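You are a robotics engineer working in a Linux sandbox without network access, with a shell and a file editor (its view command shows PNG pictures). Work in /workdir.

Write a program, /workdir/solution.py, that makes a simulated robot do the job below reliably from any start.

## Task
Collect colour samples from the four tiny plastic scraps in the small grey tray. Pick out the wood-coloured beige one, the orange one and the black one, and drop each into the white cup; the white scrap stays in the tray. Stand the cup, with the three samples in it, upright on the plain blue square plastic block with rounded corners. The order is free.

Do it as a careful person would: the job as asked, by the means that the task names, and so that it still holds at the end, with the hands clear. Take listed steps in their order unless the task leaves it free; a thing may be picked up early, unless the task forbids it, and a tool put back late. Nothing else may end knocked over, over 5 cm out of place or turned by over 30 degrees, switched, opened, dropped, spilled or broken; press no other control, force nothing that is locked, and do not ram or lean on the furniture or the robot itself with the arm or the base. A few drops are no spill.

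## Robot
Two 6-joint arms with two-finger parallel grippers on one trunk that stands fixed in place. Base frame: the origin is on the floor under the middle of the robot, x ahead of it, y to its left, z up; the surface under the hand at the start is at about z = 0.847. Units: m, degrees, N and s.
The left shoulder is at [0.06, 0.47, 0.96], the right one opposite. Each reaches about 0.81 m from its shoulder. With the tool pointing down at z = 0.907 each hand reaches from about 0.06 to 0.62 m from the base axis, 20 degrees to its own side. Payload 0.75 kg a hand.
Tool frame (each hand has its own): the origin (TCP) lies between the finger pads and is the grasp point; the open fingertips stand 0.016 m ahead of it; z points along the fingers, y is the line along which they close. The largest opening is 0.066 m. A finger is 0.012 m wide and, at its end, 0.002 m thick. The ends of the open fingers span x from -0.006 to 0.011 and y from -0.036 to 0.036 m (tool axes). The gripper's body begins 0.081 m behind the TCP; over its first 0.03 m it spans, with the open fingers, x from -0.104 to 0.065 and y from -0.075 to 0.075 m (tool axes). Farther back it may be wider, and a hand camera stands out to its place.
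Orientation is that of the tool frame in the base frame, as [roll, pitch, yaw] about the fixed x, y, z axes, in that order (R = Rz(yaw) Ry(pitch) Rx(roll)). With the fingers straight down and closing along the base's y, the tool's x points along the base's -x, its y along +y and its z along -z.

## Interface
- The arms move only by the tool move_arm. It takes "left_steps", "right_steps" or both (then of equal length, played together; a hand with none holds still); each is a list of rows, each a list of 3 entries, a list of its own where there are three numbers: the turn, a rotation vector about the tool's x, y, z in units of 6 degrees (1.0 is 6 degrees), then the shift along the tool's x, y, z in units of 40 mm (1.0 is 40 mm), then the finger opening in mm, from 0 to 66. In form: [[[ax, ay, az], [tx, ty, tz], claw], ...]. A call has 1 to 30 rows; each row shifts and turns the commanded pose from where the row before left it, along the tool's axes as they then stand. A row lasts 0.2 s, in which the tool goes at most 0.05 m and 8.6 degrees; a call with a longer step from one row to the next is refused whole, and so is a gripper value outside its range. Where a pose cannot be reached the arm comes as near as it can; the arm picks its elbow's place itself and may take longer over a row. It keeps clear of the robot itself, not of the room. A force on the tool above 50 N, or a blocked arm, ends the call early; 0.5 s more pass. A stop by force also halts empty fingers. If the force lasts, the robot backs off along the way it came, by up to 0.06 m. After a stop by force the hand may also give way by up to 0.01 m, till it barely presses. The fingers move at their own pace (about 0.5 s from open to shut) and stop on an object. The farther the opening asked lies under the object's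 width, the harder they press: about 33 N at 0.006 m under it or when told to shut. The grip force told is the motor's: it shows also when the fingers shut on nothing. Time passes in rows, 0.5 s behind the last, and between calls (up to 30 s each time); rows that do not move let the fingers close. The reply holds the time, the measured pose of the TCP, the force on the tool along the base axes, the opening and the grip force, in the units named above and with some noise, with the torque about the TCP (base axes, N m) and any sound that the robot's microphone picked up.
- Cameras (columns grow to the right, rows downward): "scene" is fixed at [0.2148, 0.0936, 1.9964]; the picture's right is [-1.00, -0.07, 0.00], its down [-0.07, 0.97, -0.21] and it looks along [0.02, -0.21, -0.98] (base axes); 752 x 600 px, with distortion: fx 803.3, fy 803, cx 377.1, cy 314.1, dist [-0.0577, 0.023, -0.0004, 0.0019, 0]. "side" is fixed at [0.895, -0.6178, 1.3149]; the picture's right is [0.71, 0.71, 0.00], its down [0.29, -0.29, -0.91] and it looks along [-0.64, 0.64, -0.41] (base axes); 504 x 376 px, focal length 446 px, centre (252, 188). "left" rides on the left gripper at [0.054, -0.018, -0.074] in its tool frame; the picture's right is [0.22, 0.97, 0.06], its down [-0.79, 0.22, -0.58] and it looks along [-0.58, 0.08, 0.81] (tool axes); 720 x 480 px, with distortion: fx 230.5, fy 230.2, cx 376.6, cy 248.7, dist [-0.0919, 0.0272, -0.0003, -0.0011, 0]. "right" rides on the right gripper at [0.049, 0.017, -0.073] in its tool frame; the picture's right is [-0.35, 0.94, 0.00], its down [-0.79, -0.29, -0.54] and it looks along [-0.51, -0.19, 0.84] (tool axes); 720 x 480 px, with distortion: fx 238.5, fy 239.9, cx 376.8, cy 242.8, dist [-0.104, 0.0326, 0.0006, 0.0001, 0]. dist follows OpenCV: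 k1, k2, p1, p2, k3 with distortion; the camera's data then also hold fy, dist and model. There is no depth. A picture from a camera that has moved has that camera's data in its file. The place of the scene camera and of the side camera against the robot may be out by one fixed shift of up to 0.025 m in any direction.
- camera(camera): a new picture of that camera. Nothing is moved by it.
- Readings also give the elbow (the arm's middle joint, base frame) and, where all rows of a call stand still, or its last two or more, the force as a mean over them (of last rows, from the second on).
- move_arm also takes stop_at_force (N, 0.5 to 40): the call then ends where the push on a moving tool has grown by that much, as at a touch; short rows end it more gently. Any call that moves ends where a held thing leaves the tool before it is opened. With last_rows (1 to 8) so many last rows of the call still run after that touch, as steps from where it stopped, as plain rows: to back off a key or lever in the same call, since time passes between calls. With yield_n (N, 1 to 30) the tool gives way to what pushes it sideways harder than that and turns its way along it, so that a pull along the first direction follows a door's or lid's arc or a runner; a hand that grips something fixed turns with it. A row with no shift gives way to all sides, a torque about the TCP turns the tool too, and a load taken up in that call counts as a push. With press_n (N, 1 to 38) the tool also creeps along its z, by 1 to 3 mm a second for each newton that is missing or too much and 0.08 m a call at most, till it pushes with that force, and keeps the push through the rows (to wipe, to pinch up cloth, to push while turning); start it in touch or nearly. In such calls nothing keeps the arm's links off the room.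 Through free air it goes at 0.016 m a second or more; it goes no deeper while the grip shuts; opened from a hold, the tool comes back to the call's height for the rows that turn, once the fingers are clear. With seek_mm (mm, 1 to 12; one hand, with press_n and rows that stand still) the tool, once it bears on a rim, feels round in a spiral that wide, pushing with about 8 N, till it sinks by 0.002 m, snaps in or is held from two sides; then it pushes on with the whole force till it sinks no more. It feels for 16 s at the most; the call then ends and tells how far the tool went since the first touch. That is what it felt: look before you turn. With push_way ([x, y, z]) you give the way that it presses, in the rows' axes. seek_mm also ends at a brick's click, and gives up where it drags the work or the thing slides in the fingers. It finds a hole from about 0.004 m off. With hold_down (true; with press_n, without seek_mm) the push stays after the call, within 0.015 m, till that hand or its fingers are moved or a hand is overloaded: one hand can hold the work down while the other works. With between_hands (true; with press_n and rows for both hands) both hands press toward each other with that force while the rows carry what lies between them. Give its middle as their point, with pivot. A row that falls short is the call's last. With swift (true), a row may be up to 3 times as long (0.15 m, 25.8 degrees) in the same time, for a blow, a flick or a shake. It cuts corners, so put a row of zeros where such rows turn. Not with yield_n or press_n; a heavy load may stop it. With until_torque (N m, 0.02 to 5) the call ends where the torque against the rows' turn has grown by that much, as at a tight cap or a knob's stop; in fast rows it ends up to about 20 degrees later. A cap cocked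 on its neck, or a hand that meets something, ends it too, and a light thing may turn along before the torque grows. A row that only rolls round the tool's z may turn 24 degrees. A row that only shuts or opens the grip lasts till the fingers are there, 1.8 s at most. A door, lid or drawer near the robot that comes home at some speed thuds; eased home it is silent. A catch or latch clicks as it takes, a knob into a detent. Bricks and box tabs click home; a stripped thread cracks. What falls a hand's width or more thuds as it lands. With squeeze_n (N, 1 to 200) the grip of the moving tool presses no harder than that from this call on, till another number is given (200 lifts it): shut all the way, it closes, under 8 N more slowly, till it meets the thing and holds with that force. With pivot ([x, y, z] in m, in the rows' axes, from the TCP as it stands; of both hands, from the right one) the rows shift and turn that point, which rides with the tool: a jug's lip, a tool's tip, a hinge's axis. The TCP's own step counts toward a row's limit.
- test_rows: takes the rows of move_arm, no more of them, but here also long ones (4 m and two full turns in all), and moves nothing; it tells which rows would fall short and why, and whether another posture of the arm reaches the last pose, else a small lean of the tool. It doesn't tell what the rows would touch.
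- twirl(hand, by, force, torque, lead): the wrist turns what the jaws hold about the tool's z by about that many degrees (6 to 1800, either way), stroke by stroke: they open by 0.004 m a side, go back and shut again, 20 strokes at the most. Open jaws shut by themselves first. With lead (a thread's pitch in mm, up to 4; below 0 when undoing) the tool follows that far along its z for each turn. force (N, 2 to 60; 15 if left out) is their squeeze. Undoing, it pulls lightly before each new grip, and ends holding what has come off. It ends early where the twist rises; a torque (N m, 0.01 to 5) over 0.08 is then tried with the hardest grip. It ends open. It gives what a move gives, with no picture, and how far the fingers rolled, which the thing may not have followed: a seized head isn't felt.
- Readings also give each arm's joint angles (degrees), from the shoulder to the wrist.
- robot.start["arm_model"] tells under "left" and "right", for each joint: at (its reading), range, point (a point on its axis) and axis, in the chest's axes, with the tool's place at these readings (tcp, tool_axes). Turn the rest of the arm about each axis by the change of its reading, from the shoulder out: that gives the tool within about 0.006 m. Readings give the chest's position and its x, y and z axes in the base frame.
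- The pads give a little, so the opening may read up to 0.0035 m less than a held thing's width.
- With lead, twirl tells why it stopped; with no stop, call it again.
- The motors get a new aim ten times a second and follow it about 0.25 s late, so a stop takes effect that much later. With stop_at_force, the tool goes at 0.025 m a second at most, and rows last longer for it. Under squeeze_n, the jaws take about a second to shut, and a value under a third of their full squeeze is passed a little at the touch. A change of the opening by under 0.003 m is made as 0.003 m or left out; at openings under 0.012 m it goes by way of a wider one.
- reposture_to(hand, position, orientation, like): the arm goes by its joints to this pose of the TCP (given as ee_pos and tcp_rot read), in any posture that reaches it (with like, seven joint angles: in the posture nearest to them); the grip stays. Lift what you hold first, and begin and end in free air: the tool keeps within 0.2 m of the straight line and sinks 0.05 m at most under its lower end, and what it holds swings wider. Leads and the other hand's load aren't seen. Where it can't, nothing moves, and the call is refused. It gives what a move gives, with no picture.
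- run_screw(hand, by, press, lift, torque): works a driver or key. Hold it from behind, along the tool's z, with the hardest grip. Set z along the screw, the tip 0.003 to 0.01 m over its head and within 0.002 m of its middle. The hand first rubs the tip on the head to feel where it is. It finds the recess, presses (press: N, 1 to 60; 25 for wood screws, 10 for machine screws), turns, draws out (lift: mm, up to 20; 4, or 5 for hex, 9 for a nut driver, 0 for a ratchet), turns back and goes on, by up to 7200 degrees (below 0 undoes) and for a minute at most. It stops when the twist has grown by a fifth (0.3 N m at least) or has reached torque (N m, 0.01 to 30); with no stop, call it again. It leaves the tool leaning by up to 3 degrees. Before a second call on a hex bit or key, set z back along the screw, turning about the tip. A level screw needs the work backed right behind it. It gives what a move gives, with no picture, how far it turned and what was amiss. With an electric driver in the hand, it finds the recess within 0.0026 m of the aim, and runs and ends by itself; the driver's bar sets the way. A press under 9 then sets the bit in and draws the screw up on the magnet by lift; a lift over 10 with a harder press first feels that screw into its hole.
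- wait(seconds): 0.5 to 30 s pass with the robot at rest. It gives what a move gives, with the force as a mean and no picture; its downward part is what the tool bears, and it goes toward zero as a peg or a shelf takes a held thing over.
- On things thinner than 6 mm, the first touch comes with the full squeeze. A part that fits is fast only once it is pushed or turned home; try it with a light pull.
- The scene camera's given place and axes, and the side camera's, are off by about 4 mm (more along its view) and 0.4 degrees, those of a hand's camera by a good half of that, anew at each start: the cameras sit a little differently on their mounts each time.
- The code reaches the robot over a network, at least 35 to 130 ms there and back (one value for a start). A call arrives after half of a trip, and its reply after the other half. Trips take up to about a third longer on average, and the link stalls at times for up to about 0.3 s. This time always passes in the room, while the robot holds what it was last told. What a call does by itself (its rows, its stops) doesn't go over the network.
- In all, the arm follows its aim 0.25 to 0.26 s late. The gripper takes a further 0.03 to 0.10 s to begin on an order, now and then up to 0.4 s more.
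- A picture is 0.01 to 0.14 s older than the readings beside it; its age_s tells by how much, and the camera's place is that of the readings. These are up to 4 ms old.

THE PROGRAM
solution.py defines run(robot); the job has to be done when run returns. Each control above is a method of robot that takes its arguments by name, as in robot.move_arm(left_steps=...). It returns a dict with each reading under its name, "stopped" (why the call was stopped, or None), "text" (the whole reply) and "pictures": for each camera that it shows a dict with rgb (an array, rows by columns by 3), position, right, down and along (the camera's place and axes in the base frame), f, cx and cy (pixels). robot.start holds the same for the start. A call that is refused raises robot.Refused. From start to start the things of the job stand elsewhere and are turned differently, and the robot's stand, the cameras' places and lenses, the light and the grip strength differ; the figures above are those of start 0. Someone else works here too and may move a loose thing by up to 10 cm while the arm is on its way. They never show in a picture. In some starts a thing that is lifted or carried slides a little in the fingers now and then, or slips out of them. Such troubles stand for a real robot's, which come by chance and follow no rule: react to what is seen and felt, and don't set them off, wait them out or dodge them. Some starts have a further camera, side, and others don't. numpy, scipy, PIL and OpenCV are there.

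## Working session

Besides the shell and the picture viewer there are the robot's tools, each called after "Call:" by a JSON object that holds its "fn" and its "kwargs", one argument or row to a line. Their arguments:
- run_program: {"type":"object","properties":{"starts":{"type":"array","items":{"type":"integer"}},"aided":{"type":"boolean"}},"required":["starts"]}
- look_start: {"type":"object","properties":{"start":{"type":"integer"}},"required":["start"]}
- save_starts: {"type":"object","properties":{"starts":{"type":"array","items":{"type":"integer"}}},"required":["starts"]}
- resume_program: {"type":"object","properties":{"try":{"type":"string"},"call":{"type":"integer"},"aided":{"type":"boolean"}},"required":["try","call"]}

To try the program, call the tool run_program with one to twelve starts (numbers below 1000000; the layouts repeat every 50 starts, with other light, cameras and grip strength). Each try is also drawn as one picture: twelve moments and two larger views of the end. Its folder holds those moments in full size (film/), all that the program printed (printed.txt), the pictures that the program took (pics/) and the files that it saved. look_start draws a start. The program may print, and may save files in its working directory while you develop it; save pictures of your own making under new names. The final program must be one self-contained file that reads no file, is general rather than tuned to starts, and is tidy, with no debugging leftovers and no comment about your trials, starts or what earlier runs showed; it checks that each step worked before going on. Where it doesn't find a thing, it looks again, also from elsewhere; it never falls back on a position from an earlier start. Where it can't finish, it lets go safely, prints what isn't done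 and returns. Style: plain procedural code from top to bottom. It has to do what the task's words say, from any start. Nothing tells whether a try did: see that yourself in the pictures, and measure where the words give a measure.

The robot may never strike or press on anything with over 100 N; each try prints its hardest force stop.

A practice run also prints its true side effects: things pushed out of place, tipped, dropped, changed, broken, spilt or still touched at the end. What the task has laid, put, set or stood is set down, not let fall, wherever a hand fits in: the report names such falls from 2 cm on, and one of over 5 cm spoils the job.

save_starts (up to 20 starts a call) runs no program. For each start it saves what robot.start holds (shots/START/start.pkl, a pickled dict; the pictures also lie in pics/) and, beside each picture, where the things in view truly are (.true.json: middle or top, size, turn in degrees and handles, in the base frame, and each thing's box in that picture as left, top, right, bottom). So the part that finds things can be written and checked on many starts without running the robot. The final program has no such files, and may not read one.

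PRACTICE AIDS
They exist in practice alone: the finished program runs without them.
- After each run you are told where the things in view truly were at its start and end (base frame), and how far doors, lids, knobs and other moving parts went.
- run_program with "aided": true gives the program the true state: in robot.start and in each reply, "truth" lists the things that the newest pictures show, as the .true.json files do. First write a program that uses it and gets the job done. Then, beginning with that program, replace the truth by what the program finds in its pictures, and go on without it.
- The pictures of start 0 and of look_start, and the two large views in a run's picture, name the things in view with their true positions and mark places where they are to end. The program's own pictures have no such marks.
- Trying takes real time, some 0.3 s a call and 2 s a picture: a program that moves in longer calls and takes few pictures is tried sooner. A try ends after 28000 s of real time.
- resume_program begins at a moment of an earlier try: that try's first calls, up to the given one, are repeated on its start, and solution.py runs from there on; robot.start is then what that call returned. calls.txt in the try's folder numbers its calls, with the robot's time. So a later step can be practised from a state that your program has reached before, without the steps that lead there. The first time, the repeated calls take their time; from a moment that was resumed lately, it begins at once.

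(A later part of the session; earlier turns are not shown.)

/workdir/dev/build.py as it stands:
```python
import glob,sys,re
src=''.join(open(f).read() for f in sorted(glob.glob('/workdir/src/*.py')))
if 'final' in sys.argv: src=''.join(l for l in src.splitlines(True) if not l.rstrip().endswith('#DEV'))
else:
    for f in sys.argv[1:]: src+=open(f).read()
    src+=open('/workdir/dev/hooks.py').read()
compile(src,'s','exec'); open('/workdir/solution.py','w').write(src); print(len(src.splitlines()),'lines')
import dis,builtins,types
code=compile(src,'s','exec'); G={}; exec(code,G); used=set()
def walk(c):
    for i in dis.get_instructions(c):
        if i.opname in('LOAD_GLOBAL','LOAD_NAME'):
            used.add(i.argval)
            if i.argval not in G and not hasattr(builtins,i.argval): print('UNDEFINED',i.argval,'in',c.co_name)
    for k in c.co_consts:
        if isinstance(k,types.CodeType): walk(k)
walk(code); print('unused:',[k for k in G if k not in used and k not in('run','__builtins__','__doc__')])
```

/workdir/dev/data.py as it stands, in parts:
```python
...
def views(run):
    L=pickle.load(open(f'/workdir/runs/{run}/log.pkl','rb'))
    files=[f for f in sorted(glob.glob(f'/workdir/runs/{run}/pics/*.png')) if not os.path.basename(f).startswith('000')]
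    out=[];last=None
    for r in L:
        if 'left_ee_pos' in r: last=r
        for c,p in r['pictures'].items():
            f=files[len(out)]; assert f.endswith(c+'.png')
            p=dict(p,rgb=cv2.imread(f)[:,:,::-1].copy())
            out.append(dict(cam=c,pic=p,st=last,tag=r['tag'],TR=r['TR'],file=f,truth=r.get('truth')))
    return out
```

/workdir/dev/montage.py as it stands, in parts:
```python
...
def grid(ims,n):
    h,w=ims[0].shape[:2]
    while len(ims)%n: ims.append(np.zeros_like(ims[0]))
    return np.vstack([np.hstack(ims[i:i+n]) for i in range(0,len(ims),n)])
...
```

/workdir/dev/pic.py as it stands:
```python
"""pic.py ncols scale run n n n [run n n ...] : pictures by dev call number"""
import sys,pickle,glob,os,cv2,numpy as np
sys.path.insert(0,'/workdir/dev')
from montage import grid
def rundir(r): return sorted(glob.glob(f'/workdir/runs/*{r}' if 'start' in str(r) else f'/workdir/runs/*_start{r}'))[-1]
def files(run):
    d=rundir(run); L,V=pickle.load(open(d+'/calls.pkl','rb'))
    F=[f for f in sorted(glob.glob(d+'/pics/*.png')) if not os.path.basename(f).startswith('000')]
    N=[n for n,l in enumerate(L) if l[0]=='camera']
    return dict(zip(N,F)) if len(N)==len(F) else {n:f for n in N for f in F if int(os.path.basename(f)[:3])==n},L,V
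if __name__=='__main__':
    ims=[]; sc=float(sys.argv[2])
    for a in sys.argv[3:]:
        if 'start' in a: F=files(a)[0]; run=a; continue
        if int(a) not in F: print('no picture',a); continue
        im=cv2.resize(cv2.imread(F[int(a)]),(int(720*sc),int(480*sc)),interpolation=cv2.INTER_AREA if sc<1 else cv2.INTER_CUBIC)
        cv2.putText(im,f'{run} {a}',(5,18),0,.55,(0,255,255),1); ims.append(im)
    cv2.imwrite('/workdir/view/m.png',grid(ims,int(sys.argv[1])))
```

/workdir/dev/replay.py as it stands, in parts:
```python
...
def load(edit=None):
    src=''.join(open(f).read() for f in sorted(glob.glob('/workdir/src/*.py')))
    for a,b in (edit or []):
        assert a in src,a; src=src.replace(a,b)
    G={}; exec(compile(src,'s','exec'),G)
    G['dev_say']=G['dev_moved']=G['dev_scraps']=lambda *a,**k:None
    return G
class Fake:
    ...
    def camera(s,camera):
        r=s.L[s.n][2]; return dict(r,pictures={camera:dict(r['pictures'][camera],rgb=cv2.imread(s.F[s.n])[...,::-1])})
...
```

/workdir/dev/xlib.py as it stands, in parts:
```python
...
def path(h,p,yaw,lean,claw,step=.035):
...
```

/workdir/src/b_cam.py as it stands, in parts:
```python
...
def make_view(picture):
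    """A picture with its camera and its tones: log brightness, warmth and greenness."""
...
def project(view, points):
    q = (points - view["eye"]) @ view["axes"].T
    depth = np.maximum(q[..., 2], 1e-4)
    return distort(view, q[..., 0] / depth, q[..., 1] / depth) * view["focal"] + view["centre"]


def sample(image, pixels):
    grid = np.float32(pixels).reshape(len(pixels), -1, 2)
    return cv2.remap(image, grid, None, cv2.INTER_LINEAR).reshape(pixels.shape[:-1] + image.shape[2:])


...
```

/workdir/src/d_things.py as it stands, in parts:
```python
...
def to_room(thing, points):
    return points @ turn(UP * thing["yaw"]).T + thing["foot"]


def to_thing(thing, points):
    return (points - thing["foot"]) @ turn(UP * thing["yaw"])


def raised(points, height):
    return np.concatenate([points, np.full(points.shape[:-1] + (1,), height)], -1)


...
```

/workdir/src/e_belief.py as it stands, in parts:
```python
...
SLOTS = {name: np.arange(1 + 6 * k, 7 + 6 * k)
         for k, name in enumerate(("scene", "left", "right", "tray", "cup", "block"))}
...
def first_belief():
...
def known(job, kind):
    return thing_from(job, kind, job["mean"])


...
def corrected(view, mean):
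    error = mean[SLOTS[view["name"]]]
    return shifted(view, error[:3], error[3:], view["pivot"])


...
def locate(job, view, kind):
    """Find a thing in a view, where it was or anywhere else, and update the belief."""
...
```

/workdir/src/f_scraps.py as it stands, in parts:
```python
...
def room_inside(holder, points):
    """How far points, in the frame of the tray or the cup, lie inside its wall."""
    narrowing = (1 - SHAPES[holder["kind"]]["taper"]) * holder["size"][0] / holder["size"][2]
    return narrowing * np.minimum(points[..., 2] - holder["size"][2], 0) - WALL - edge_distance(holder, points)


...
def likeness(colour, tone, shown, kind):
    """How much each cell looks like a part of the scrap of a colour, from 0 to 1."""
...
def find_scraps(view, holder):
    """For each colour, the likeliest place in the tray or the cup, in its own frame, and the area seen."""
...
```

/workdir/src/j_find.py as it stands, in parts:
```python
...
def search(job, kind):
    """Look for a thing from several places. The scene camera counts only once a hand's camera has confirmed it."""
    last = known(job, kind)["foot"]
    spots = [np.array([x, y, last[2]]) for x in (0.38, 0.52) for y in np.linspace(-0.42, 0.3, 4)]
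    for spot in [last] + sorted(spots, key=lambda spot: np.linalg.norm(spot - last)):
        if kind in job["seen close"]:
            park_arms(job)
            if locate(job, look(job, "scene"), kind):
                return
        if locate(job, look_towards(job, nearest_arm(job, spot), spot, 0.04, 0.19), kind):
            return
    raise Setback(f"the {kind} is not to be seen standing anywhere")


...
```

View /workdir/view/t.png

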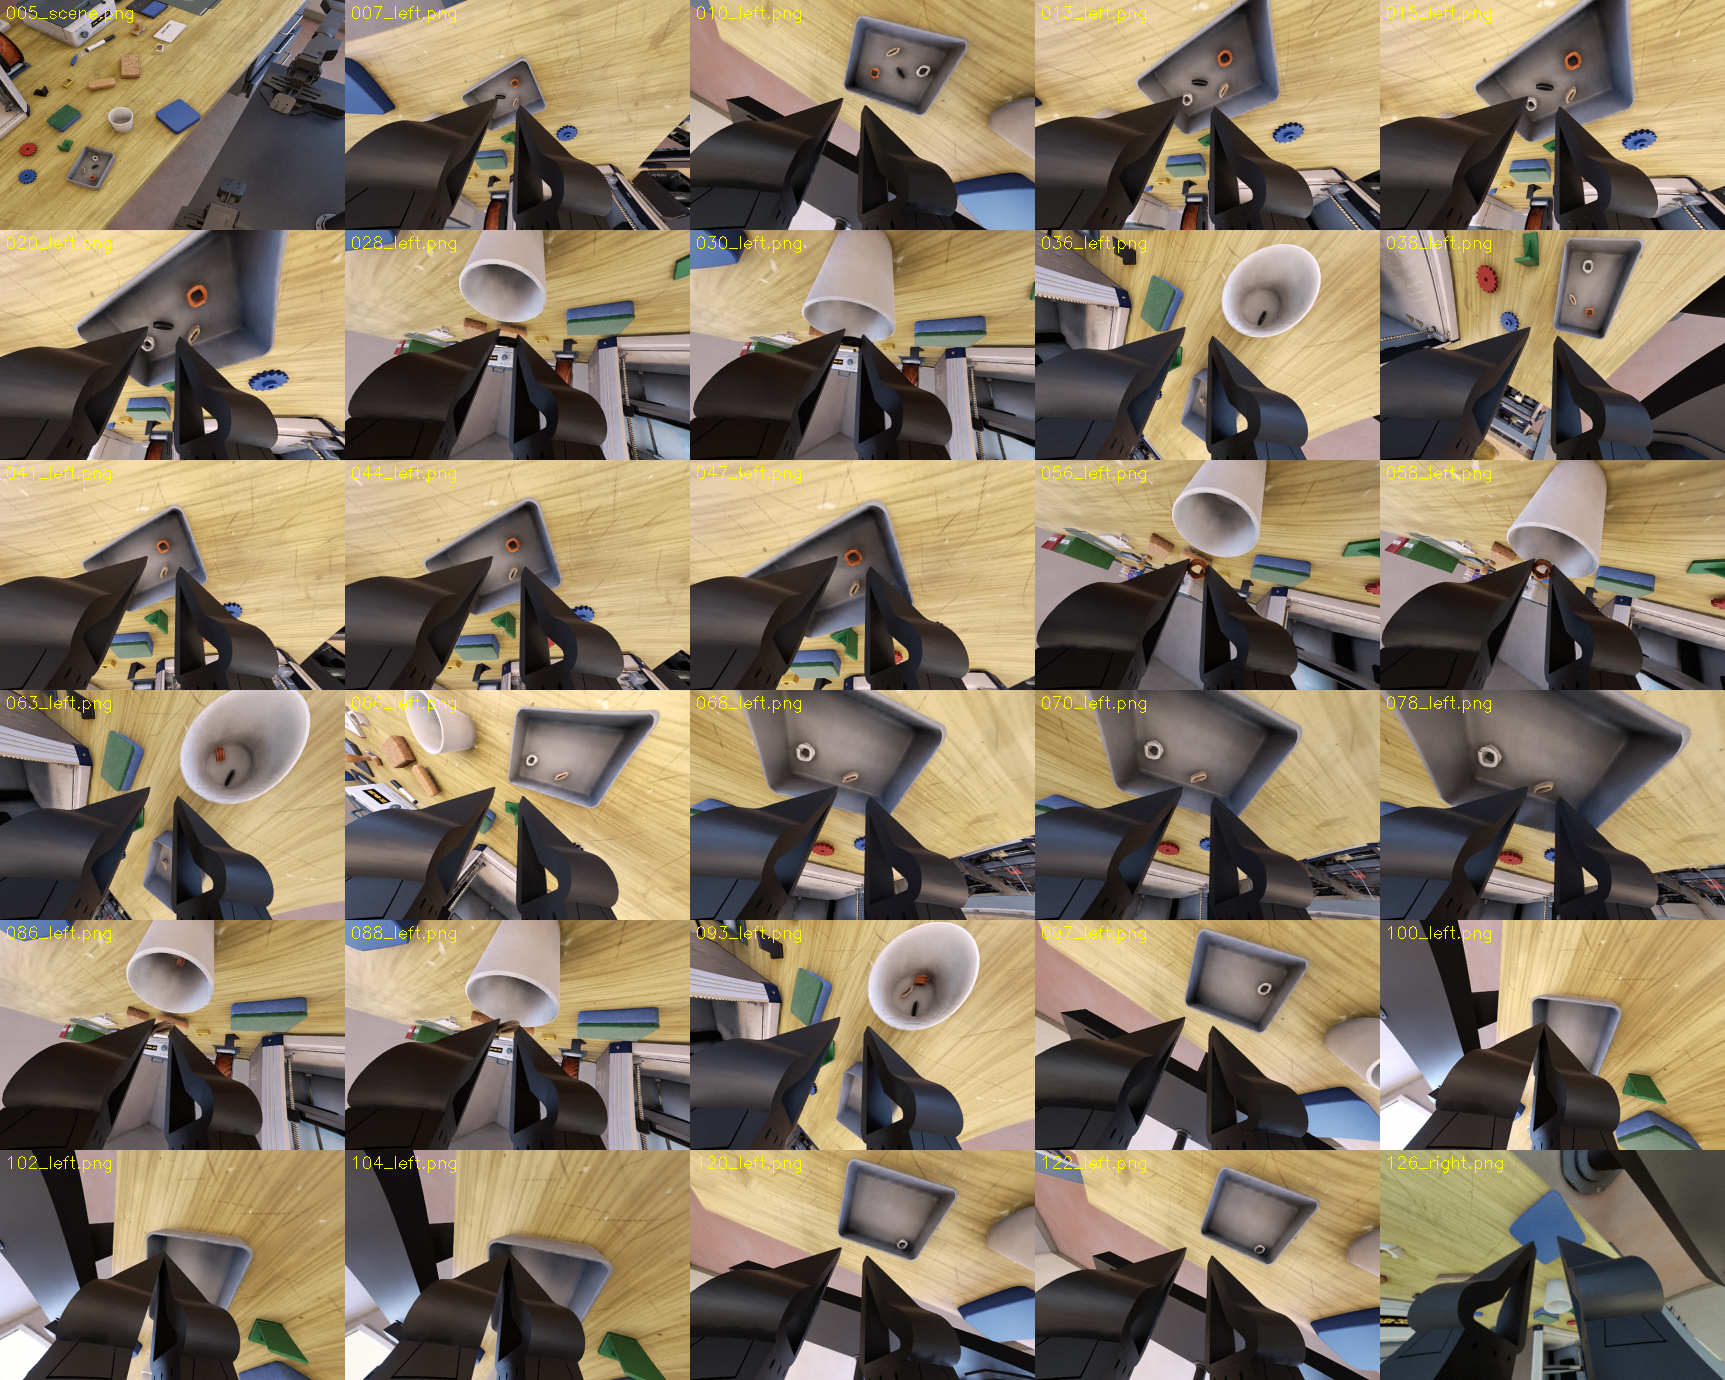

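View /workdir/view/m.png

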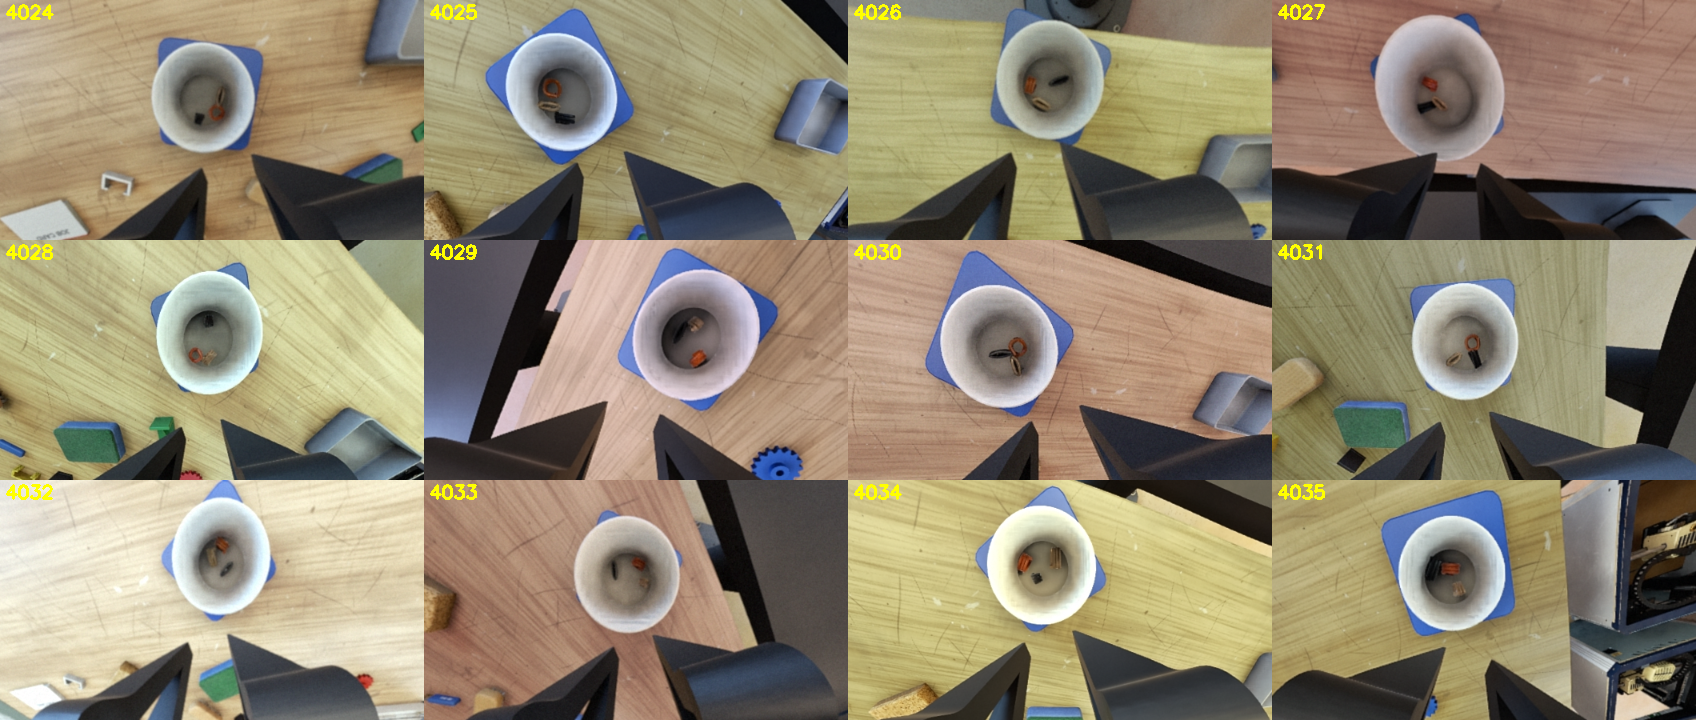

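View /workdir/view/e.png

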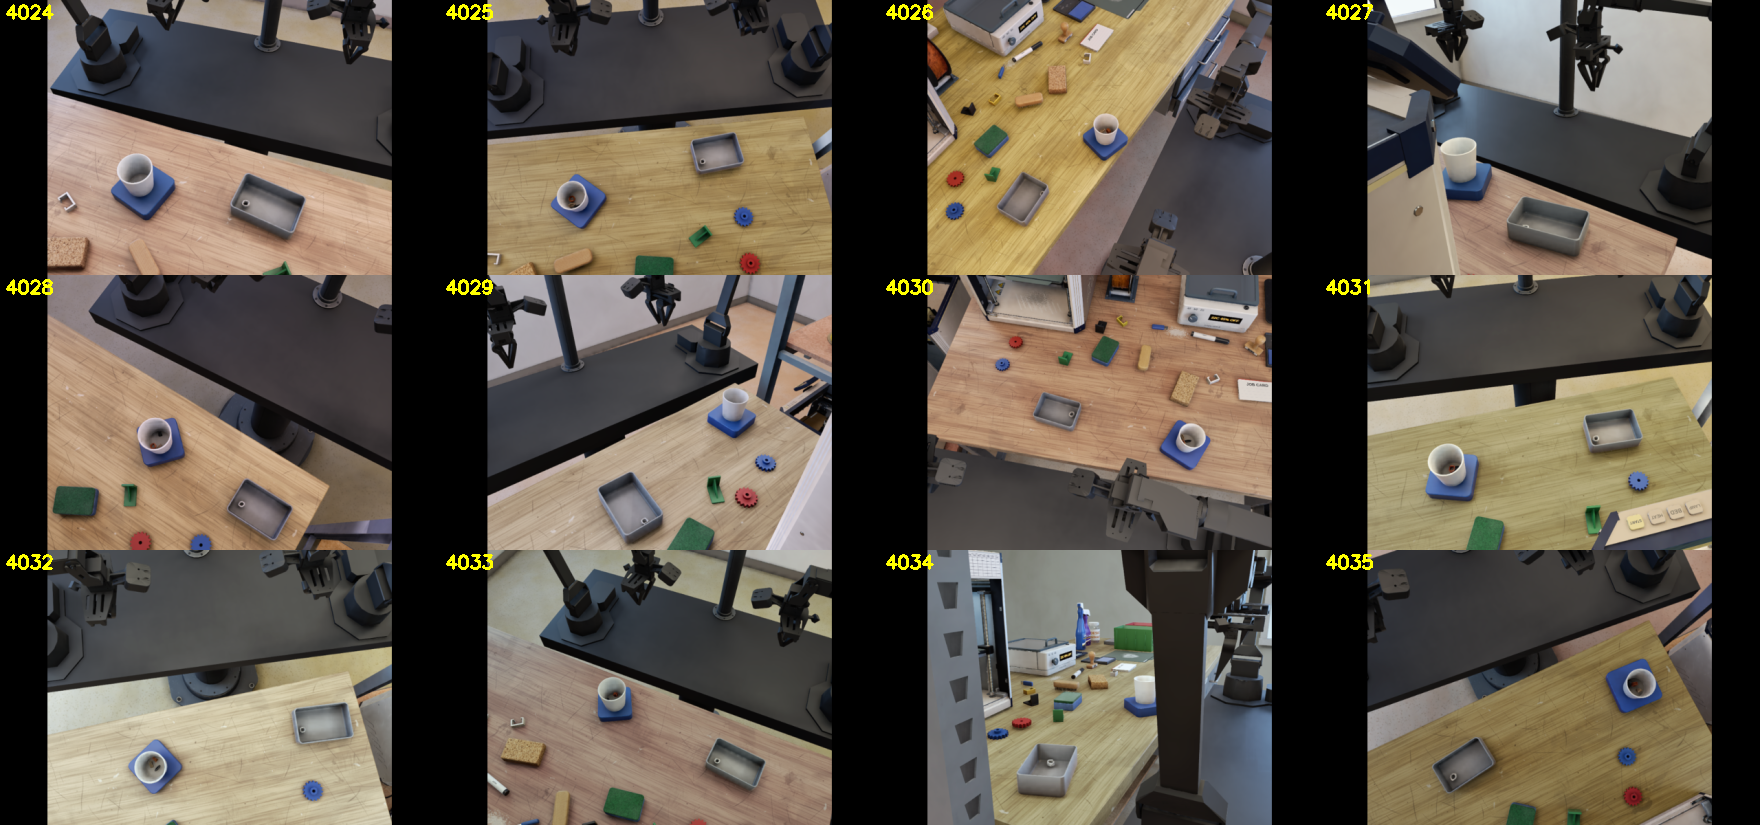

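```bash
cd /workdir && cat src/f_scraps.py; cat dev/replay.py | head -40; cat dev/scr4.py | head -40; cat dev/montage.py
```

```text
# ---------------------------------------------------------------- scraps

WALL = 0.003
SCRAP_RADIUS = 0.008
SCRAP_HEIGHT = 0.012
LEAST_AREA = {"orange": 28, "beige": 18, "white": 28, "black": 30}      # square millimetres


def edge_distance(thing, flat):
    """How far points, in a thing's own frame, lie outside the outline of its top."""
    radius = SHAPES[thing["kind"]]["corner"] * thing["size"][1]
    over = np.abs(flat[..., :2]) - (thing["size"][:2] - radius)
    return np.linalg.norm(np.maximum(over, 0), axis=-1) + np.minimum(over.max(-1), 0) - radius


def room_inside(holder, points):
    """How far points, in the frame of the tray or the cup, lie inside its wall."""
    narrowing = (1 - SHAPES[holder["kind"]]["taper"]) * holder["size"][0] / holder["size"][2]
    return narrowing * np.minimum(points[..., 2] - holder["size"][2], 0) - WALL - edge_distance(holder, points)


def running_median(image, shown, rows, columns):
    """The median of the shown cells at the given offsets from each cell."""
    pad = max(np.abs(rows).max(), np.abs(columns).max())
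    padded = np.pad(np.where(shown, image, np.inf), pad, constant_values=np.inf)
    stack = np.sort([padded[pad + i:pad + i + image.shape[0], pad + j:pad + j + image.shape[1]]
                     for i in rows for j in columns], axis=0)
    middle = np.take_along_axis(stack, np.isfinite(stack).sum(0)[None] // 2, 0)[0]
    return np.where(shown, middle, image)


def standing_out(image, shown):
    """By how much each cell lies above and below its surroundings; long bands don't count."""
    wide, long = np.arange(-15, 16, 3), np.arange(-28, 29, 2)
    grounds = [running_median(image, shown, *offsets) for offsets in ((wide, wide), (long, [0]), ([0], long))]
    return image - np.max(grounds, 0), np.min(grounds, 0) - image


def ramp(values, low, high):
    return np.clip((values - low) / (high - low), 0, 1)


def hollows(image, shown, outlets):
    """How deep each cell lies in a hollow of a scrap's size that is open along at most so many lines."""
    padded = np.pad(np.where(shown, image, -99), 12, constant_values=-99)
    lines = (np.ones((1, 23)), np.ones((23, 1)), np.eye(17), np.eye(17)[::-1])
    brims = np.sort([ndimage.grey_closing(padded, footprint=line) for line in lines], 0)
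    return brims[outlets, 12:-12, 12:-12] - image


def likeness(colour, tone, shown, kind):
    """How much each cell looks like a part of the scrap of a colour, from 0 to 1."""
    if colour == "orange":
        return ramp(standing_out(tone[..., 1] - 2.5 * tone[..., 2], shown)[0], 0.4, 0.65)
    if colour == "beige":
        return ramp(standing_out(tone[..., 1], shown)[0], 0.1, 0.25)
    light, dark = standing_out(tone[..., 0], shown)
    if colour == "white":
        return ramp(light, 0.04, 0.14) * ramp(ndimage.white_tophat(tone[..., 0], 13), 0.15, 0.3)
    return ramp(dark, 0.15, 0.4) * ramp(hollows(tone[..., 0], shown, int(kind == "tray")), 0.2, 0.45)


def find_scraps(view, holder):
    """For each colour, the likeliest place in the tray or the cup, in its own frame, and the area seen."""
    axes = [np.arange(-half, half, 0.001) for half in holder["size"][:2]]
    middle = FLOOR + SCRAP_HEIGHT / 2
    grid = raised(np.stack(np.meshgrid(*axes, indexing="ij"), -1), middle)
    pixels = project(view, to_room(holder, grid))
    sight = to_thing(holder, view["eye"]) - grid
    at_rim = grid + sight * (holder["size"][2] - middle) / sight[..., 2:]
    room = room_inside(holder, grid)
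    shown = (sample(view["free"], pixels) > 0.999) & (room > -0.002) & (room_inside(holder, at_rim) > 0.001)
    tone, found, unclaimed = sample(view["tone"], pixels), {}, shown.copy()
    for colour, least in LEAST_AREA.items():
        sign = likeness(colour, tone, shown, holder["kind"]) * unclaimed
        centre = grid.reshape(-1, 3)[(ndimage.gaussian_filter(sign, 5, mode="constant") * (room > 0.004)).argmax()]
        for _ in range(3):
            weight = sign * (np.linalg.norm(grid - centre, axis=-1) < 0.012) + 1e-9
            centre = np.tensordot(weight, grid, 2) / weight.sum()
        no_shadow = ramp(room_inside(holder, centre), 0.003, 0.007) if colour == "black" else 1
        found[colour] = {"at": centre, "area": weight.sum() * no_shadow}
        if weight.sum() > least:
            hull = cv2.convexHull(cv2.findNonZero(np.uint8(weight > weight.max() / 3)))
            covered = cv2.fillConvexPoly(np.zeros(shown.shape, np.uint8), hull, 1)
            covered = ndimage.distance_transform_edt(1 - covered) < 3.2
            tone[covered, 1] = np.median(tone[shown, 1])
            unclaimed &= ~covered
    return found
"""replay the looks of a run through the current estimator"""
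import sys,glob,pickle,re,os,numpy as np,cv2
sys.path.insert(0,'/workdir/dev')
from pic import files
from montage import grid
np.set_printoptions(precision=1,suppress=True,linewidth=200)
def load(edit=None):
    src=''.join(open(f).read() for f in sorted(glob.glob('/workdir/src/*.py')))
    for a,b in (edit or []):
        assert a in src,a; src=src.replace(a,b)
    G={}; exec(compile(src,'s','exec'),G)
    G['dev_say']=G['dev_moved']=G['dev_scraps']=lambda *a,**k:None
    return G
class Fake:
    def __init__(s,run):
        s.F,s.L,_=files(run); d=os.path.dirname(next(iter(s.F.values()))); s.d=os.path.dirname(d)
        s.start=dict(s.L[0][2]); s.start['pictures']={c:dict(p,rgb=cv2.imread(f'{d}/000_{c}.png')[...,::-1]) for c,p in s.start['pictures'].items()}
    def camera(s,camera):
        r=s.L[s.n][2]; return dict(r,pictures={camera:dict(r['pictures'][camera],rgb=cv2.imread(s.F[s.n])[...,::-1])})
def replay(G,run,hi=9999):
    R=Fake(run); job=G['start_job'](R); last={}
    G['dev_located']=lambda job,view,kind,fits,best:last.update(best=best,fits=fits)
    t=open(R.d+'/dev.txt').read(); m=re.search(r'(\d+) t\d+ . grip<take_cup',t); hi=min(hi,int(m.group(1))) if m else hi
    looks={}
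    for n,cam,kind in re.findall(r'^ *(\d+) +(\w+) sees (\w+)',t,re.M): looks.setdefault(int(n),(cam,[]))[1].append(kind)
    for n,(name,kw,r) in enumerate(R.L):
        if n>hi: break
        if name=='move_arm': G['take_readings'](job,r)
        if n in looks:
            R.n=n; view=G['look'](job,looks[n][0])
            for kind in looks[n][1]:
                ok=G['locate'](job,view,kind); yield n,kind,ok,last['best'],job,view,R
if __name__=='__main__':
    G=load(); want={}; ims=[]
    for a in sys.argv[1:]:
        if 'start' in a: run=a; want[run]=[]
        else: want[run].append(int(a))
    for run in want:
        for n,kind,ok,best,job,view,R in replay(G,run,max(want[run])):
            if n in want[run]:
"""compact detector check; presence inferred from the order of grips"""
from scr3 import *
import re
def present(run,n,kind):
    t=open(f'/workdir/runs/{run}/dev.txt').read()
    k=sum(int(m)<n for m in re.findall(r'(\d+) t\d+ . release<drop',t))
    order=['beige','black','orange'] if run!='013_start4' else ['black','orange','beige']
    return order[:k] if kind=='cup' else order[k:]+['white']
for kind in ('tray','cup'):
    R={}
    for run,n,v,t,rgb,tr in table(sys.argv[1:],kind):
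        if (run,n>60) in (('013_start7',True),('013_start14',True)): continue
        P=present(run,n,kind)
        for c,f in find_scraps(v,t).items():
            d=np.linalg.norm(f['at'][:2]-tr[:,:2],axis=1).min()*1e3 if len(tr) else 0
            R.setdefault((c,c in P),[]).append((round(f['area']),run[1:3]+run[9:].rjust(3,'_'),n,round(float(d),1)))
    for (c,p),r in sorted(R.items()):
        r.sort(reverse=not p)
        print(kind,c,'there' if p else 'absent',len(r),'med',r[len(r)//2][0],r[:3],('err50/90/100',np.percentile([x[3] for x in r],[50,90,100])) if p else '')
import pickle,sys,cv2,numpy as np
def load(s): return pickle.load(open(f'/workdir/shots/{s}/start.pkl','rb'))
def grid(ims,n):
    h,w=ims[0].shape[:2]
    while len(ims)%n: ims.append(np.zeros_like(ims[0]))
    return np.vstack([np.hstack(ims[i:i+n]) for i in range(0,len(ims),n)])
if __name__=='__main__':
    cam=sys.argv[1]; a,b=int(sys.argv[2]),int(sys.argv[3])
    ims=[]
    for s in range(a,b):
        p=load(s)['pictures']
        im=p[cam]['rgb'][:,:,::-1].copy()
        im=cv2.resize(im,None,fx=.6,fy=.6,interpolation=cv2.INTER_AREA)
        cv2.putText(im,str(s),(5,20),0,.7,(0,255,255),2)
        ims.append(im)
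    cv2.imwrite('/workdir/view/m.png',grid(ims,4))
```

```bash
cd /workdir && cat > dev/ph.py <<'E'
"""ph.py run n... : fit the tray in raw pictures of a final run and show the scrap finder's maps"""
import sys,json; sys.path.insert(0,'/workdir/dev')
from replay import *
G=load(); G['dev_located']=lambda *a:None; globals().update({k:v for k,v in G.items() if k not in('__name__',)})
def pic(f): return dict(json.load(open(f[:-3]+'json')),rgb=cv2.imread(f)[...,::-1])
def fitted(run,ns):
    d=f'/workdir/runs/{run}/pics'; mean,cov=first_belief(); job={'mean':mean,'cov':cov,'seen':set(),'seen close':set()}
    v=make_view(pic(sorted(glob.glob(d+'/*scene.png'))[1])); v.update(name='scene',cup=None,pivot=v['eye'])
    for k in('block','cup','tray'): locate(job,v,k)
    for n in ns:
        f=glob.glob(f'{d}/{n:03d}_*.png')[0]; p=pic(f); v=make_view(p); h=f[:-4].split('_')[-1]
        v.update(name=h,cup=None,pivot=v['eye']+.09*v['axes'][2]); s=SLOTS[h]; job['cov'][s,s]+=np.repeat([.003,.016],3)**2
        ok=locate(job,v,'tray'); yield n,ok,corrected(v,job['mean']),known(job,'tray'),p['rgb']
def maps(view,holder,rgb,colour='black'):
    axes=[np.arange(-h,h,.001) for h in holder['size'][:2]]; g=raised(np.stack(np.meshgrid(*axes,indexing='ij'),-1),.01)
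    px=project(view,to_room(holder,g)); sight=to_thing(holder,view['eye'])-g; at=g+sight*(holder['size'][2]-.01)/sight[...,2:]
    shown=(sample(view['free'],px)>.999)&(room_inside(holder,g)>-.002)&(room_inside(holder,at)>.001)
    a=sample(rgb[...,::-1].copy(),px); b=a.copy(); b[~shown]//=3; s=likeness(colour,sample(view['tone'],px),shown,holder['kind'])*shown; b[...,2]=np.maximum(b[...,2],s*255)
    return cv2.resize(np.hstack([a,b]),(540,420),interpolation=cv2.INTER_NEAREST)
if __name__=='__main__':
    ims=[]
    for n,ok,v,t,rgb in fitted(sys.argv[1],map(int,sys.argv[2:])):
        print(n,ok,t['size']*1e3,' '.join('%s a%.0f (%.0f %.0f) r%.1f'%(c,f['area'],*f['at'][:2]*1e3,room_inside(t,f['at'])*1e3) for c,f in find_scraps(v,t).items())); ims.append(maps(v,t,rgb))
    from montage import grid as gr
    cv2.imwrite('/workdir/view/m.png',gr(ims[-3:],3))
E
python3 dev/ph.py 061_start4026 10 38 66 97 120 122
```

```text
10 True [67.  48.4 43.9] orange a204 (-28 -13) r32.6 beige a91 (-11 24) r21.0 white a154 (42 11) r21.9 black a150 (13 -1) r44.7
38 True [67.  48.4 43.8] orange a191 (-28 -12) r33.0 beige a90 (-12 24) r20.9 white a137 (43 12) r21.4 black a0 (-55 -43) r2.0
66 True [67.1 48.5 43.8] orange a1 (-9 25) r20.4 beige a95 (-12 24) r21.4 white a161 (43 11) r21.4 black a0 (-54 -43) r2.1
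97 True [67.1 48.4 43.8] orange a0 (-0 -0) r45.0 beige a1 (43 9) r21.0 white a144 (43 11) r21.4 black a42 (-57 -40) r5.7
120 True [67.1 48.4 43.8] orange a0 (-0 -0) r45.0 beige a1 (44 -34) r11.8 white a89 (44 -34) r11.8 black a44 (56 -38) r7.2
122 True [67.  48.5 43.8] orange a0 (-0 -0) r45.0 beige a0 (47 -33) r12.0 white a72 (44 -33) r12.3 black a35 (56 -40) r5.4
```

View /workdir/view/m.png

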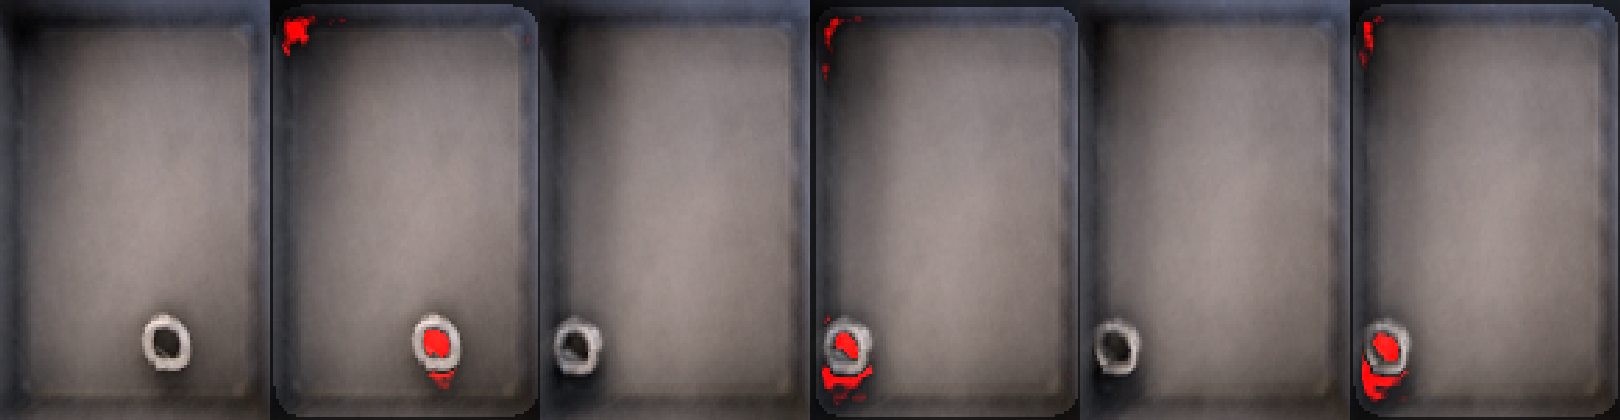

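```bash
cd /workdir && python3 dev/build.py
```

```text
1496 lines
unused: ['time']
```

Call:
{"fn": "run_program", "kwargs": {
  "starts": [4026],
  "aided": true
}}

```text
start 4026: the program ran to its end; ended at 177 s after 113 calls; force stops 0; side effects: none; picture: runs/062_start4026/film.png
truly, at the start (base frame, m): purge scrap middle [0.502, 0.149, 0.854], turned -87.0 degrees; desiccant cup middle [0.496, -0.064, 0.882], turned -156.0 degrees; purge scrap middle [0.464, 0.161, 0.854], turned 9.0 degrees; purge scrap middle [0.481, 0.122, 0.854], turned 18.0 degrees; weighing riser top [0.354, -0.176, 0.871], turned 64.0 degrees; weighing riser middle [0.354, -0.176, 0.858], turned 68.0 degrees; purge scrap middle [0.497, 0.094, 0.854], turned -82.0 degrees; scrap tray middle [0.481, 0.135, 0.867], turned -82.0 degrees
truly, at the end (base frame, m): purge scrap middle [0.368, -0.167, 0.884], turned -47.0 degrees; desiccant cup middle [0.352, -0.178, 0.91], turned -163.0 degrees; purge scrap middle [0.367, -0.188, 0.882], turned 139.0 degrees; purge scrap middle [0.353, -0.195, 0.884], turned -68.0 degrees; weighing riser top [0.354, -0.176, 0.871], turned 64.0 degrees; weighing riser middle [0.354, -0.176, 0.858], turned 68.0 degrees
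Done.
```

```bash
cd /workdir && python3 dev/build.py final; d=$(ls -d runs/*_start4026 | tail -1); echo $d; grep -n "scraps" $d/dev.txt | cut -c1-150; n=$(grep -n "  free " $d/dev.txt | head -1 | cut -d: -f1); [ -n "$n" ] && sed -n "$((n-3)),$((n+36))p" $d/dev.txt | grep -v "ease miss" | cut -c1-165
```

```text
1443 lines
unused: []
runs/062_start4026
13:  8   scraps ora a208 (-28.1 -12.9) bei a89 (-11.5 23.9) whi a150 (42.2 10.4) bla a149 (12.7 -1.0)
58: 29   scraps ora a0 (-0.5 -0.5) bei a0 (-0.5 -0.5) whi a0 (-0.5 -0.5) bla a140 (-8.9 -15.3)
63: 31   scraps ora a206 (-28.6 -12.7) bei a93 (-11.7 24.5) whi a150 (42.4 11.2) bla a0 (-58.4 -43.2)
109: 54   scraps ora a0 (-20.9 5.1) bei a183 (-17.3 0.5) whi a1 (-3.9 -22.9) bla a121 (-6.4 -16.3)
114: 56   scraps ora a195 (-28.3 -13.0) bei a0 (-61.0 -39.4) whi a147 (42.3 10.9) bla a0 (-53.7 -44.4)
155: 77   scraps ora a169 (13.1 -6.3) bei a173 (-19.3 1.6) whi a1 (6.0 -17.5) bla a128 (-10.6 -17.2)
161: 80   scraps ora a0 (-0.4 -0.3) bei a2 (45.1 11.7) whi a148 (42.3 11.0) bla a15 (-58.7 -38.7)
216:111   scraps ora a139 (12.9 -12.0) bei a171 (15.5 9.6) whi a0 (-0.3 -0.3) bla a72 (0.3 -19.2)
```

```bash
cd /workdir && sed -n 80,104p runs/061_start4026/calls.txt | tr '\n' ';'; ls runs/061_start4026/film; cat dev/x_free.py; grep -l "  free " runs/*/dev.txt | tr '\n' ' '
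```

```text
80 131.9 s camera;81 136.9 s move_arm;82 137.0 s camera;83 138.2 s move_arm;84 138.3 s camera;85 139.4 s move_arm;86 139.6 s camera;87 140.7 s move_arm;88 141.5 s move_arm;89 142.4 s move_arm;90 143.2 s move_arm;91 144.1 s move_arm;92 144.9 s move_arm;93 145.8 s move_arm;94 146.6 s move_arm;95 147.4 s move_arm;96 148.8 s move_arm;97 150.2 s move_arm;98 151.0 s move_arm;99 155.9 s move_arm;100 156.1 s camera;101 158.0 s move_arm;102 158.2 s camera;103 162.5 s move_arm;104 165.3 s move_arm;00_0s.png
01_12s.png
02_34s.png
03_47s.png
04_69s.png
05_86s.png
06_103s.png
07_121s.png
08_145s.png
09_165s.png
10_195s.png
11_203s.png


# ---- experiment: only the freeing move
def run(robot):
    job = start_job(robot)
    first_look(job)
    scraps_in(job, "tray")
    def cost(c): return min(plan_pick(job, job[h], job["in tray"][c], [])["cost"] for h in HANDS)
    colour = max(SAMPLES, key=cost)
    for k in range(2):
        a, c = to_thing(known(job, "tray"), job["in tray"][colour])[:2] * 1e3, cost(colour)
        if k and c < 30: break
        free_scrap(job, colour)
        if colour not in scraps_in(job, "tray"): print("GONE"); break
        print(colour, a, round(c), "->", to_thing(known(job, "tray"), job["in tray"][colour])[:2] * 1e3, round(cost(colour)))
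runs/010_start18/dev.txt runs/010_start4/dev.txt runs/010_start68/dev.txt runs/013_start18/dev.txt runs/013_start4/dev.txt runs/013_start7/dev.txt runs/015_start13/dev.txt runs/016_start13/dev.txt runs/019_start68/dev.txt runs/031_start168/dev.txt runs/038_start268/dev.txt runs/039_start118/dev.txt runs/039_start168/dev.txt runs/039_start18/dev.txt runs/039_start268/dev.txt runs/040_start118/dev.txt runs/040_start318/dev.txt runs/040_start346/dev.txt runs/040_start368/dev.txt runs/041_start268/dev.txt runs/052_start2093/dev.txt 
```

```bash
cd /workdir && cat > solution.py <<'E'
def run(robot):
    print(robot.start["left_ee_pos"], robot.start["left_tcp_rot"], robot.start["left_contact_force"], robot.start["left_gripper_width"])
    for c in ("left", "side", "scene"):
        r = robot.camera(camera=c)
    print([(t["name"], t["centre"]) for t in r.get("truth", []) if "scrap" in t["name"]])
E
```

```text
(no output)
```

Call:
{"fn": "resume_program", "kwargs": {
  "try": "061_start4026",
  "call": 92,
  "aided": true
}}

```text
start 4026: the program ran to its end; ended at 145 s after 3 calls; force stops 0; side effects: scrap tray is still touched; picture: runs/063_start4026/film.png
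truly, at the start (base frame, m): purge scrap middle [0.502, 0.149, 0.854], turned -87.0 degrees; desiccant cup middle [0.496, -0.064, 0.882], turned -156.0 degrees; purge scrap middle [0.464, 0.161, 0.854], turned 9.0 degrees; purge scrap middle [0.481, 0.122, 0.854], turned 18.0 degrees; weighing riser top [0.354, -0.176, 0.871], turned 64.0 degrees; weighing riser middle [0.354, -0.176, 0.858], turned 68.0 degrees; purge scrap middle [0.497, 0.094, 0.854], turned -82.0 degrees; scrap tray middle [0.481, 0.135, 0.867], turned -82.0 degrees
truly, at the end (base frame, m): purge scrap middle [0.505, -0.065, 0.854], turned -162.0 degrees; desiccant cup middle [0.496, -0.064, 0.882], turned -156.0 degrees; purge scrap middle [0.495, -0.082, 0.856], turned -171.0 degrees; weighing riser top [0.354, -0.176, 0.871], turned 64.0 degrees; scrap tray middle [0.478, 0.135, 0.867], turned -81.0 degrees; purge scrap middle [0.496, 0.095, 0.854], turned -81.0 degrees; printed bracket middle [0.607, 0.092, 0.865], turned -74.0 degrees; printed gear middle [0.639, 0.245, 0.851], turned -104.0 degrees; printed gear middle [0.7, 0.162, 0.851], turned 74.0 degrees; sponge middle [0.676, 0.002, 0.86]; weighing riser middle [0.354, -0.176, 0.858], turned 68.0 degrees; nail brush middle [0.654, -0.191, 0.861], turned -138.0 degrees
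[0.4394, 0.1734, 0.8608] [-162.6, -6.3, 81.3] [12.0, -9.1, 1.7] 0.0
[('purge scrap', [0.505, -0.065, 0.854]), ('purge scrap', [0.495, -0.082, 0.856]), ('scrap tray', [0.478, 0.135, 0.867]), ('purge scrap', [0.496, 0.095, 0.854])]
```

Call:
{"fn": "resume_program", "kwargs": {
  "try": "061_start4026",
  "call": 95,
  "aided": true
}}

```text
start 4026: the program ran to its end; ended at 148 s after 3 calls; force stops 0; side effects: scrap tray is still touched; picture: runs/064_start4026/film.png
truly, at the start (base frame, m): purge scrap middle [0.502, 0.149, 0.854], turned -87.0 degrees; desiccant cup middle [0.496, -0.064, 0.882], turned -156.0 degrees; purge scrap middle [0.464, 0.161, 0.854], turned 9.0 degrees; purge scrap middle [0.481, 0.122, 0.854], turned 18.0 degrees; weighing riser top [0.354, -0.176, 0.871], turned 64.0 degrees; weighing riser middle [0.354, -0.176, 0.858], turned 68.0 degrees; purge scrap middle [0.497, 0.094, 0.854], turned -82.0 degrees; scrap tray middle [0.481, 0.135, 0.867], turned -82.0 degrees
truly, at the end (base frame, m): purge scrap middle [0.505, -0.065, 0.854], turned -162.0 degrees; desiccant cup middle [0.496, -0.064, 0.882], turned -156.0 degrees; purge scrap middle [0.495, -0.082, 0.856], turned -171.0 degrees; weighing riser top [0.354, -0.176, 0.871], turned 64.0 degrees; scrap tray middle [0.478, 0.134, 0.867], turned -81.0 degrees; purge scrap middle [0.496, 0.094, 0.854], turned -81.0 degrees; printed bracket middle [0.607, 0.092, 0.865], turned -74.0 degrees; printed gear middle [0.639, 0.245, 0.851], turned -104.0 degrees; printed gear middle [0.7, 0.162, 0.851], turned 74.0 degrees; sponge middle [0.676, 0.002, 0.86]; weighing riser middle [0.354, -0.176, 0.858], turned 68.0 degrees; nail brush middle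 [0.654, -0.191, 0.861], turned -138.0 degrees; printed bracket middle [0.826, -0.065, 0.865], turned 13.0 degrees
[0.4404, 0.1728, 0.858] [-163.4, -5.8, 81.3] [9.3, -7.4, 16.2] 0.0
[('purge scrap', [0.505, -0.065, 0.854]), ('purge scrap', [0.495, -0.082, 0.856]), ('scrap tray', [0.478, 0.134, 0.867]), ('purge scrap', [0.496, 0.094, 0.854])]
```

Call:
{"fn": "resume_program", "kwargs": {
  "try": "061_start4026",
  "call": 98,
  "aided": true
}}

```text
start 4026: the program ran to its end; ended at 152 s after 3 calls; force stops 0; side effects: scrap tray is still touched; picture: runs/065_start4026/film.png
truly, at the start (base frame, m): purge scrap middle [0.502, 0.149, 0.854], turned -87.0 degrees; desiccant cup middle [0.496, -0.064, 0.882], turned -156.0 degrees; purge scrap middle [0.464, 0.161, 0.854], turned 9.0 degrees; purge scrap middle [0.481, 0.122, 0.854], turned 18.0 degrees; weighing riser top [0.354, -0.176, 0.871], turned 64.0 degrees; weighing riser middle [0.354, -0.176, 0.858], turned 68.0 degrees; purge scrap middle [0.497, 0.094, 0.854], turned -82.0 degrees; scrap tray middle [0.481, 0.135, 0.867], turned -82.0 degrees
truly, at the end (base frame, m): purge scrap middle [0.505, -0.065, 0.854], turned -162.0 degrees; desiccant cup middle [0.496, -0.064, 0.882], turned -156.0 degrees; purge scrap middle [0.495, -0.082, 0.856], turned -171.0 degrees; weighing riser top [0.354, -0.176, 0.871], turned 64.0 degrees; scrap tray middle [0.48, 0.122, 0.871], turned -90.0 degrees; purge scrap middle [0.445, 0.078, 0.855], turned -91.0 degrees; printed bracket middle [0.607, 0.092, 0.865], turned -74.0 degrees; printed gear middle [0.639, 0.245, 0.851], turned -104.0 degrees; printed gear middle [0.7, 0.162, 0.851], turned 74.0 degrees; sponge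 middle [0.676, 0.002, 0.86]; weighing riser middle [0.354, -0.176, 0.858], turned 68.0 degrees; nail brush middle [0.654, -0.191, 0.861], turned -138.0 degrees; printed bracket middle [0.826, -0.065, 0.865], turned 13.0 degrees; printed clip middle [0.77, -0.146, 0.852], turned 87.0 degrees
[0.4537, 0.1663, 0.8636] [-164.5, -4.8, 81.3] [-18.1, 11.3, 16.2] 0.0186
[('purge scrap', [0.505, -0.065, 0.854]), ('purge scrap', [0.495, -0.082, 0.856]), ('scrap tray', [0.48, 0.122, 0.871]), ('purge scrap', [0.445, 0.078, 0.855])]
```

```bash
cd /workdir && python3 dev/build.py final; ls -d runs/* | tail -4; python3 - <<'E'
import sys,glob,cv2
sys.path.insert(0,'dev')
from montage import grid
ims=[]
for d in sorted(glob.glob('runs/*'))[-3:]:
    for f in sorted(glob.glob(d+'/pics/*.png'))[-3:-1]:
        im=cv2.resize(cv2.imread(f),(540,360)); cv2.putText(im,d[5:9]+f.split('/')[-1],(5,18),0,.55,(0,255,255),1); ims.append(im)
cv2.imwrite('view/m.png',grid(ims[0::2]+ims[1::2],3))
E
```

```text
1443 lines
unused: []
runs/062_start4026
runs/063_start4026
runs/064_start4026
runs/065_start4026
```

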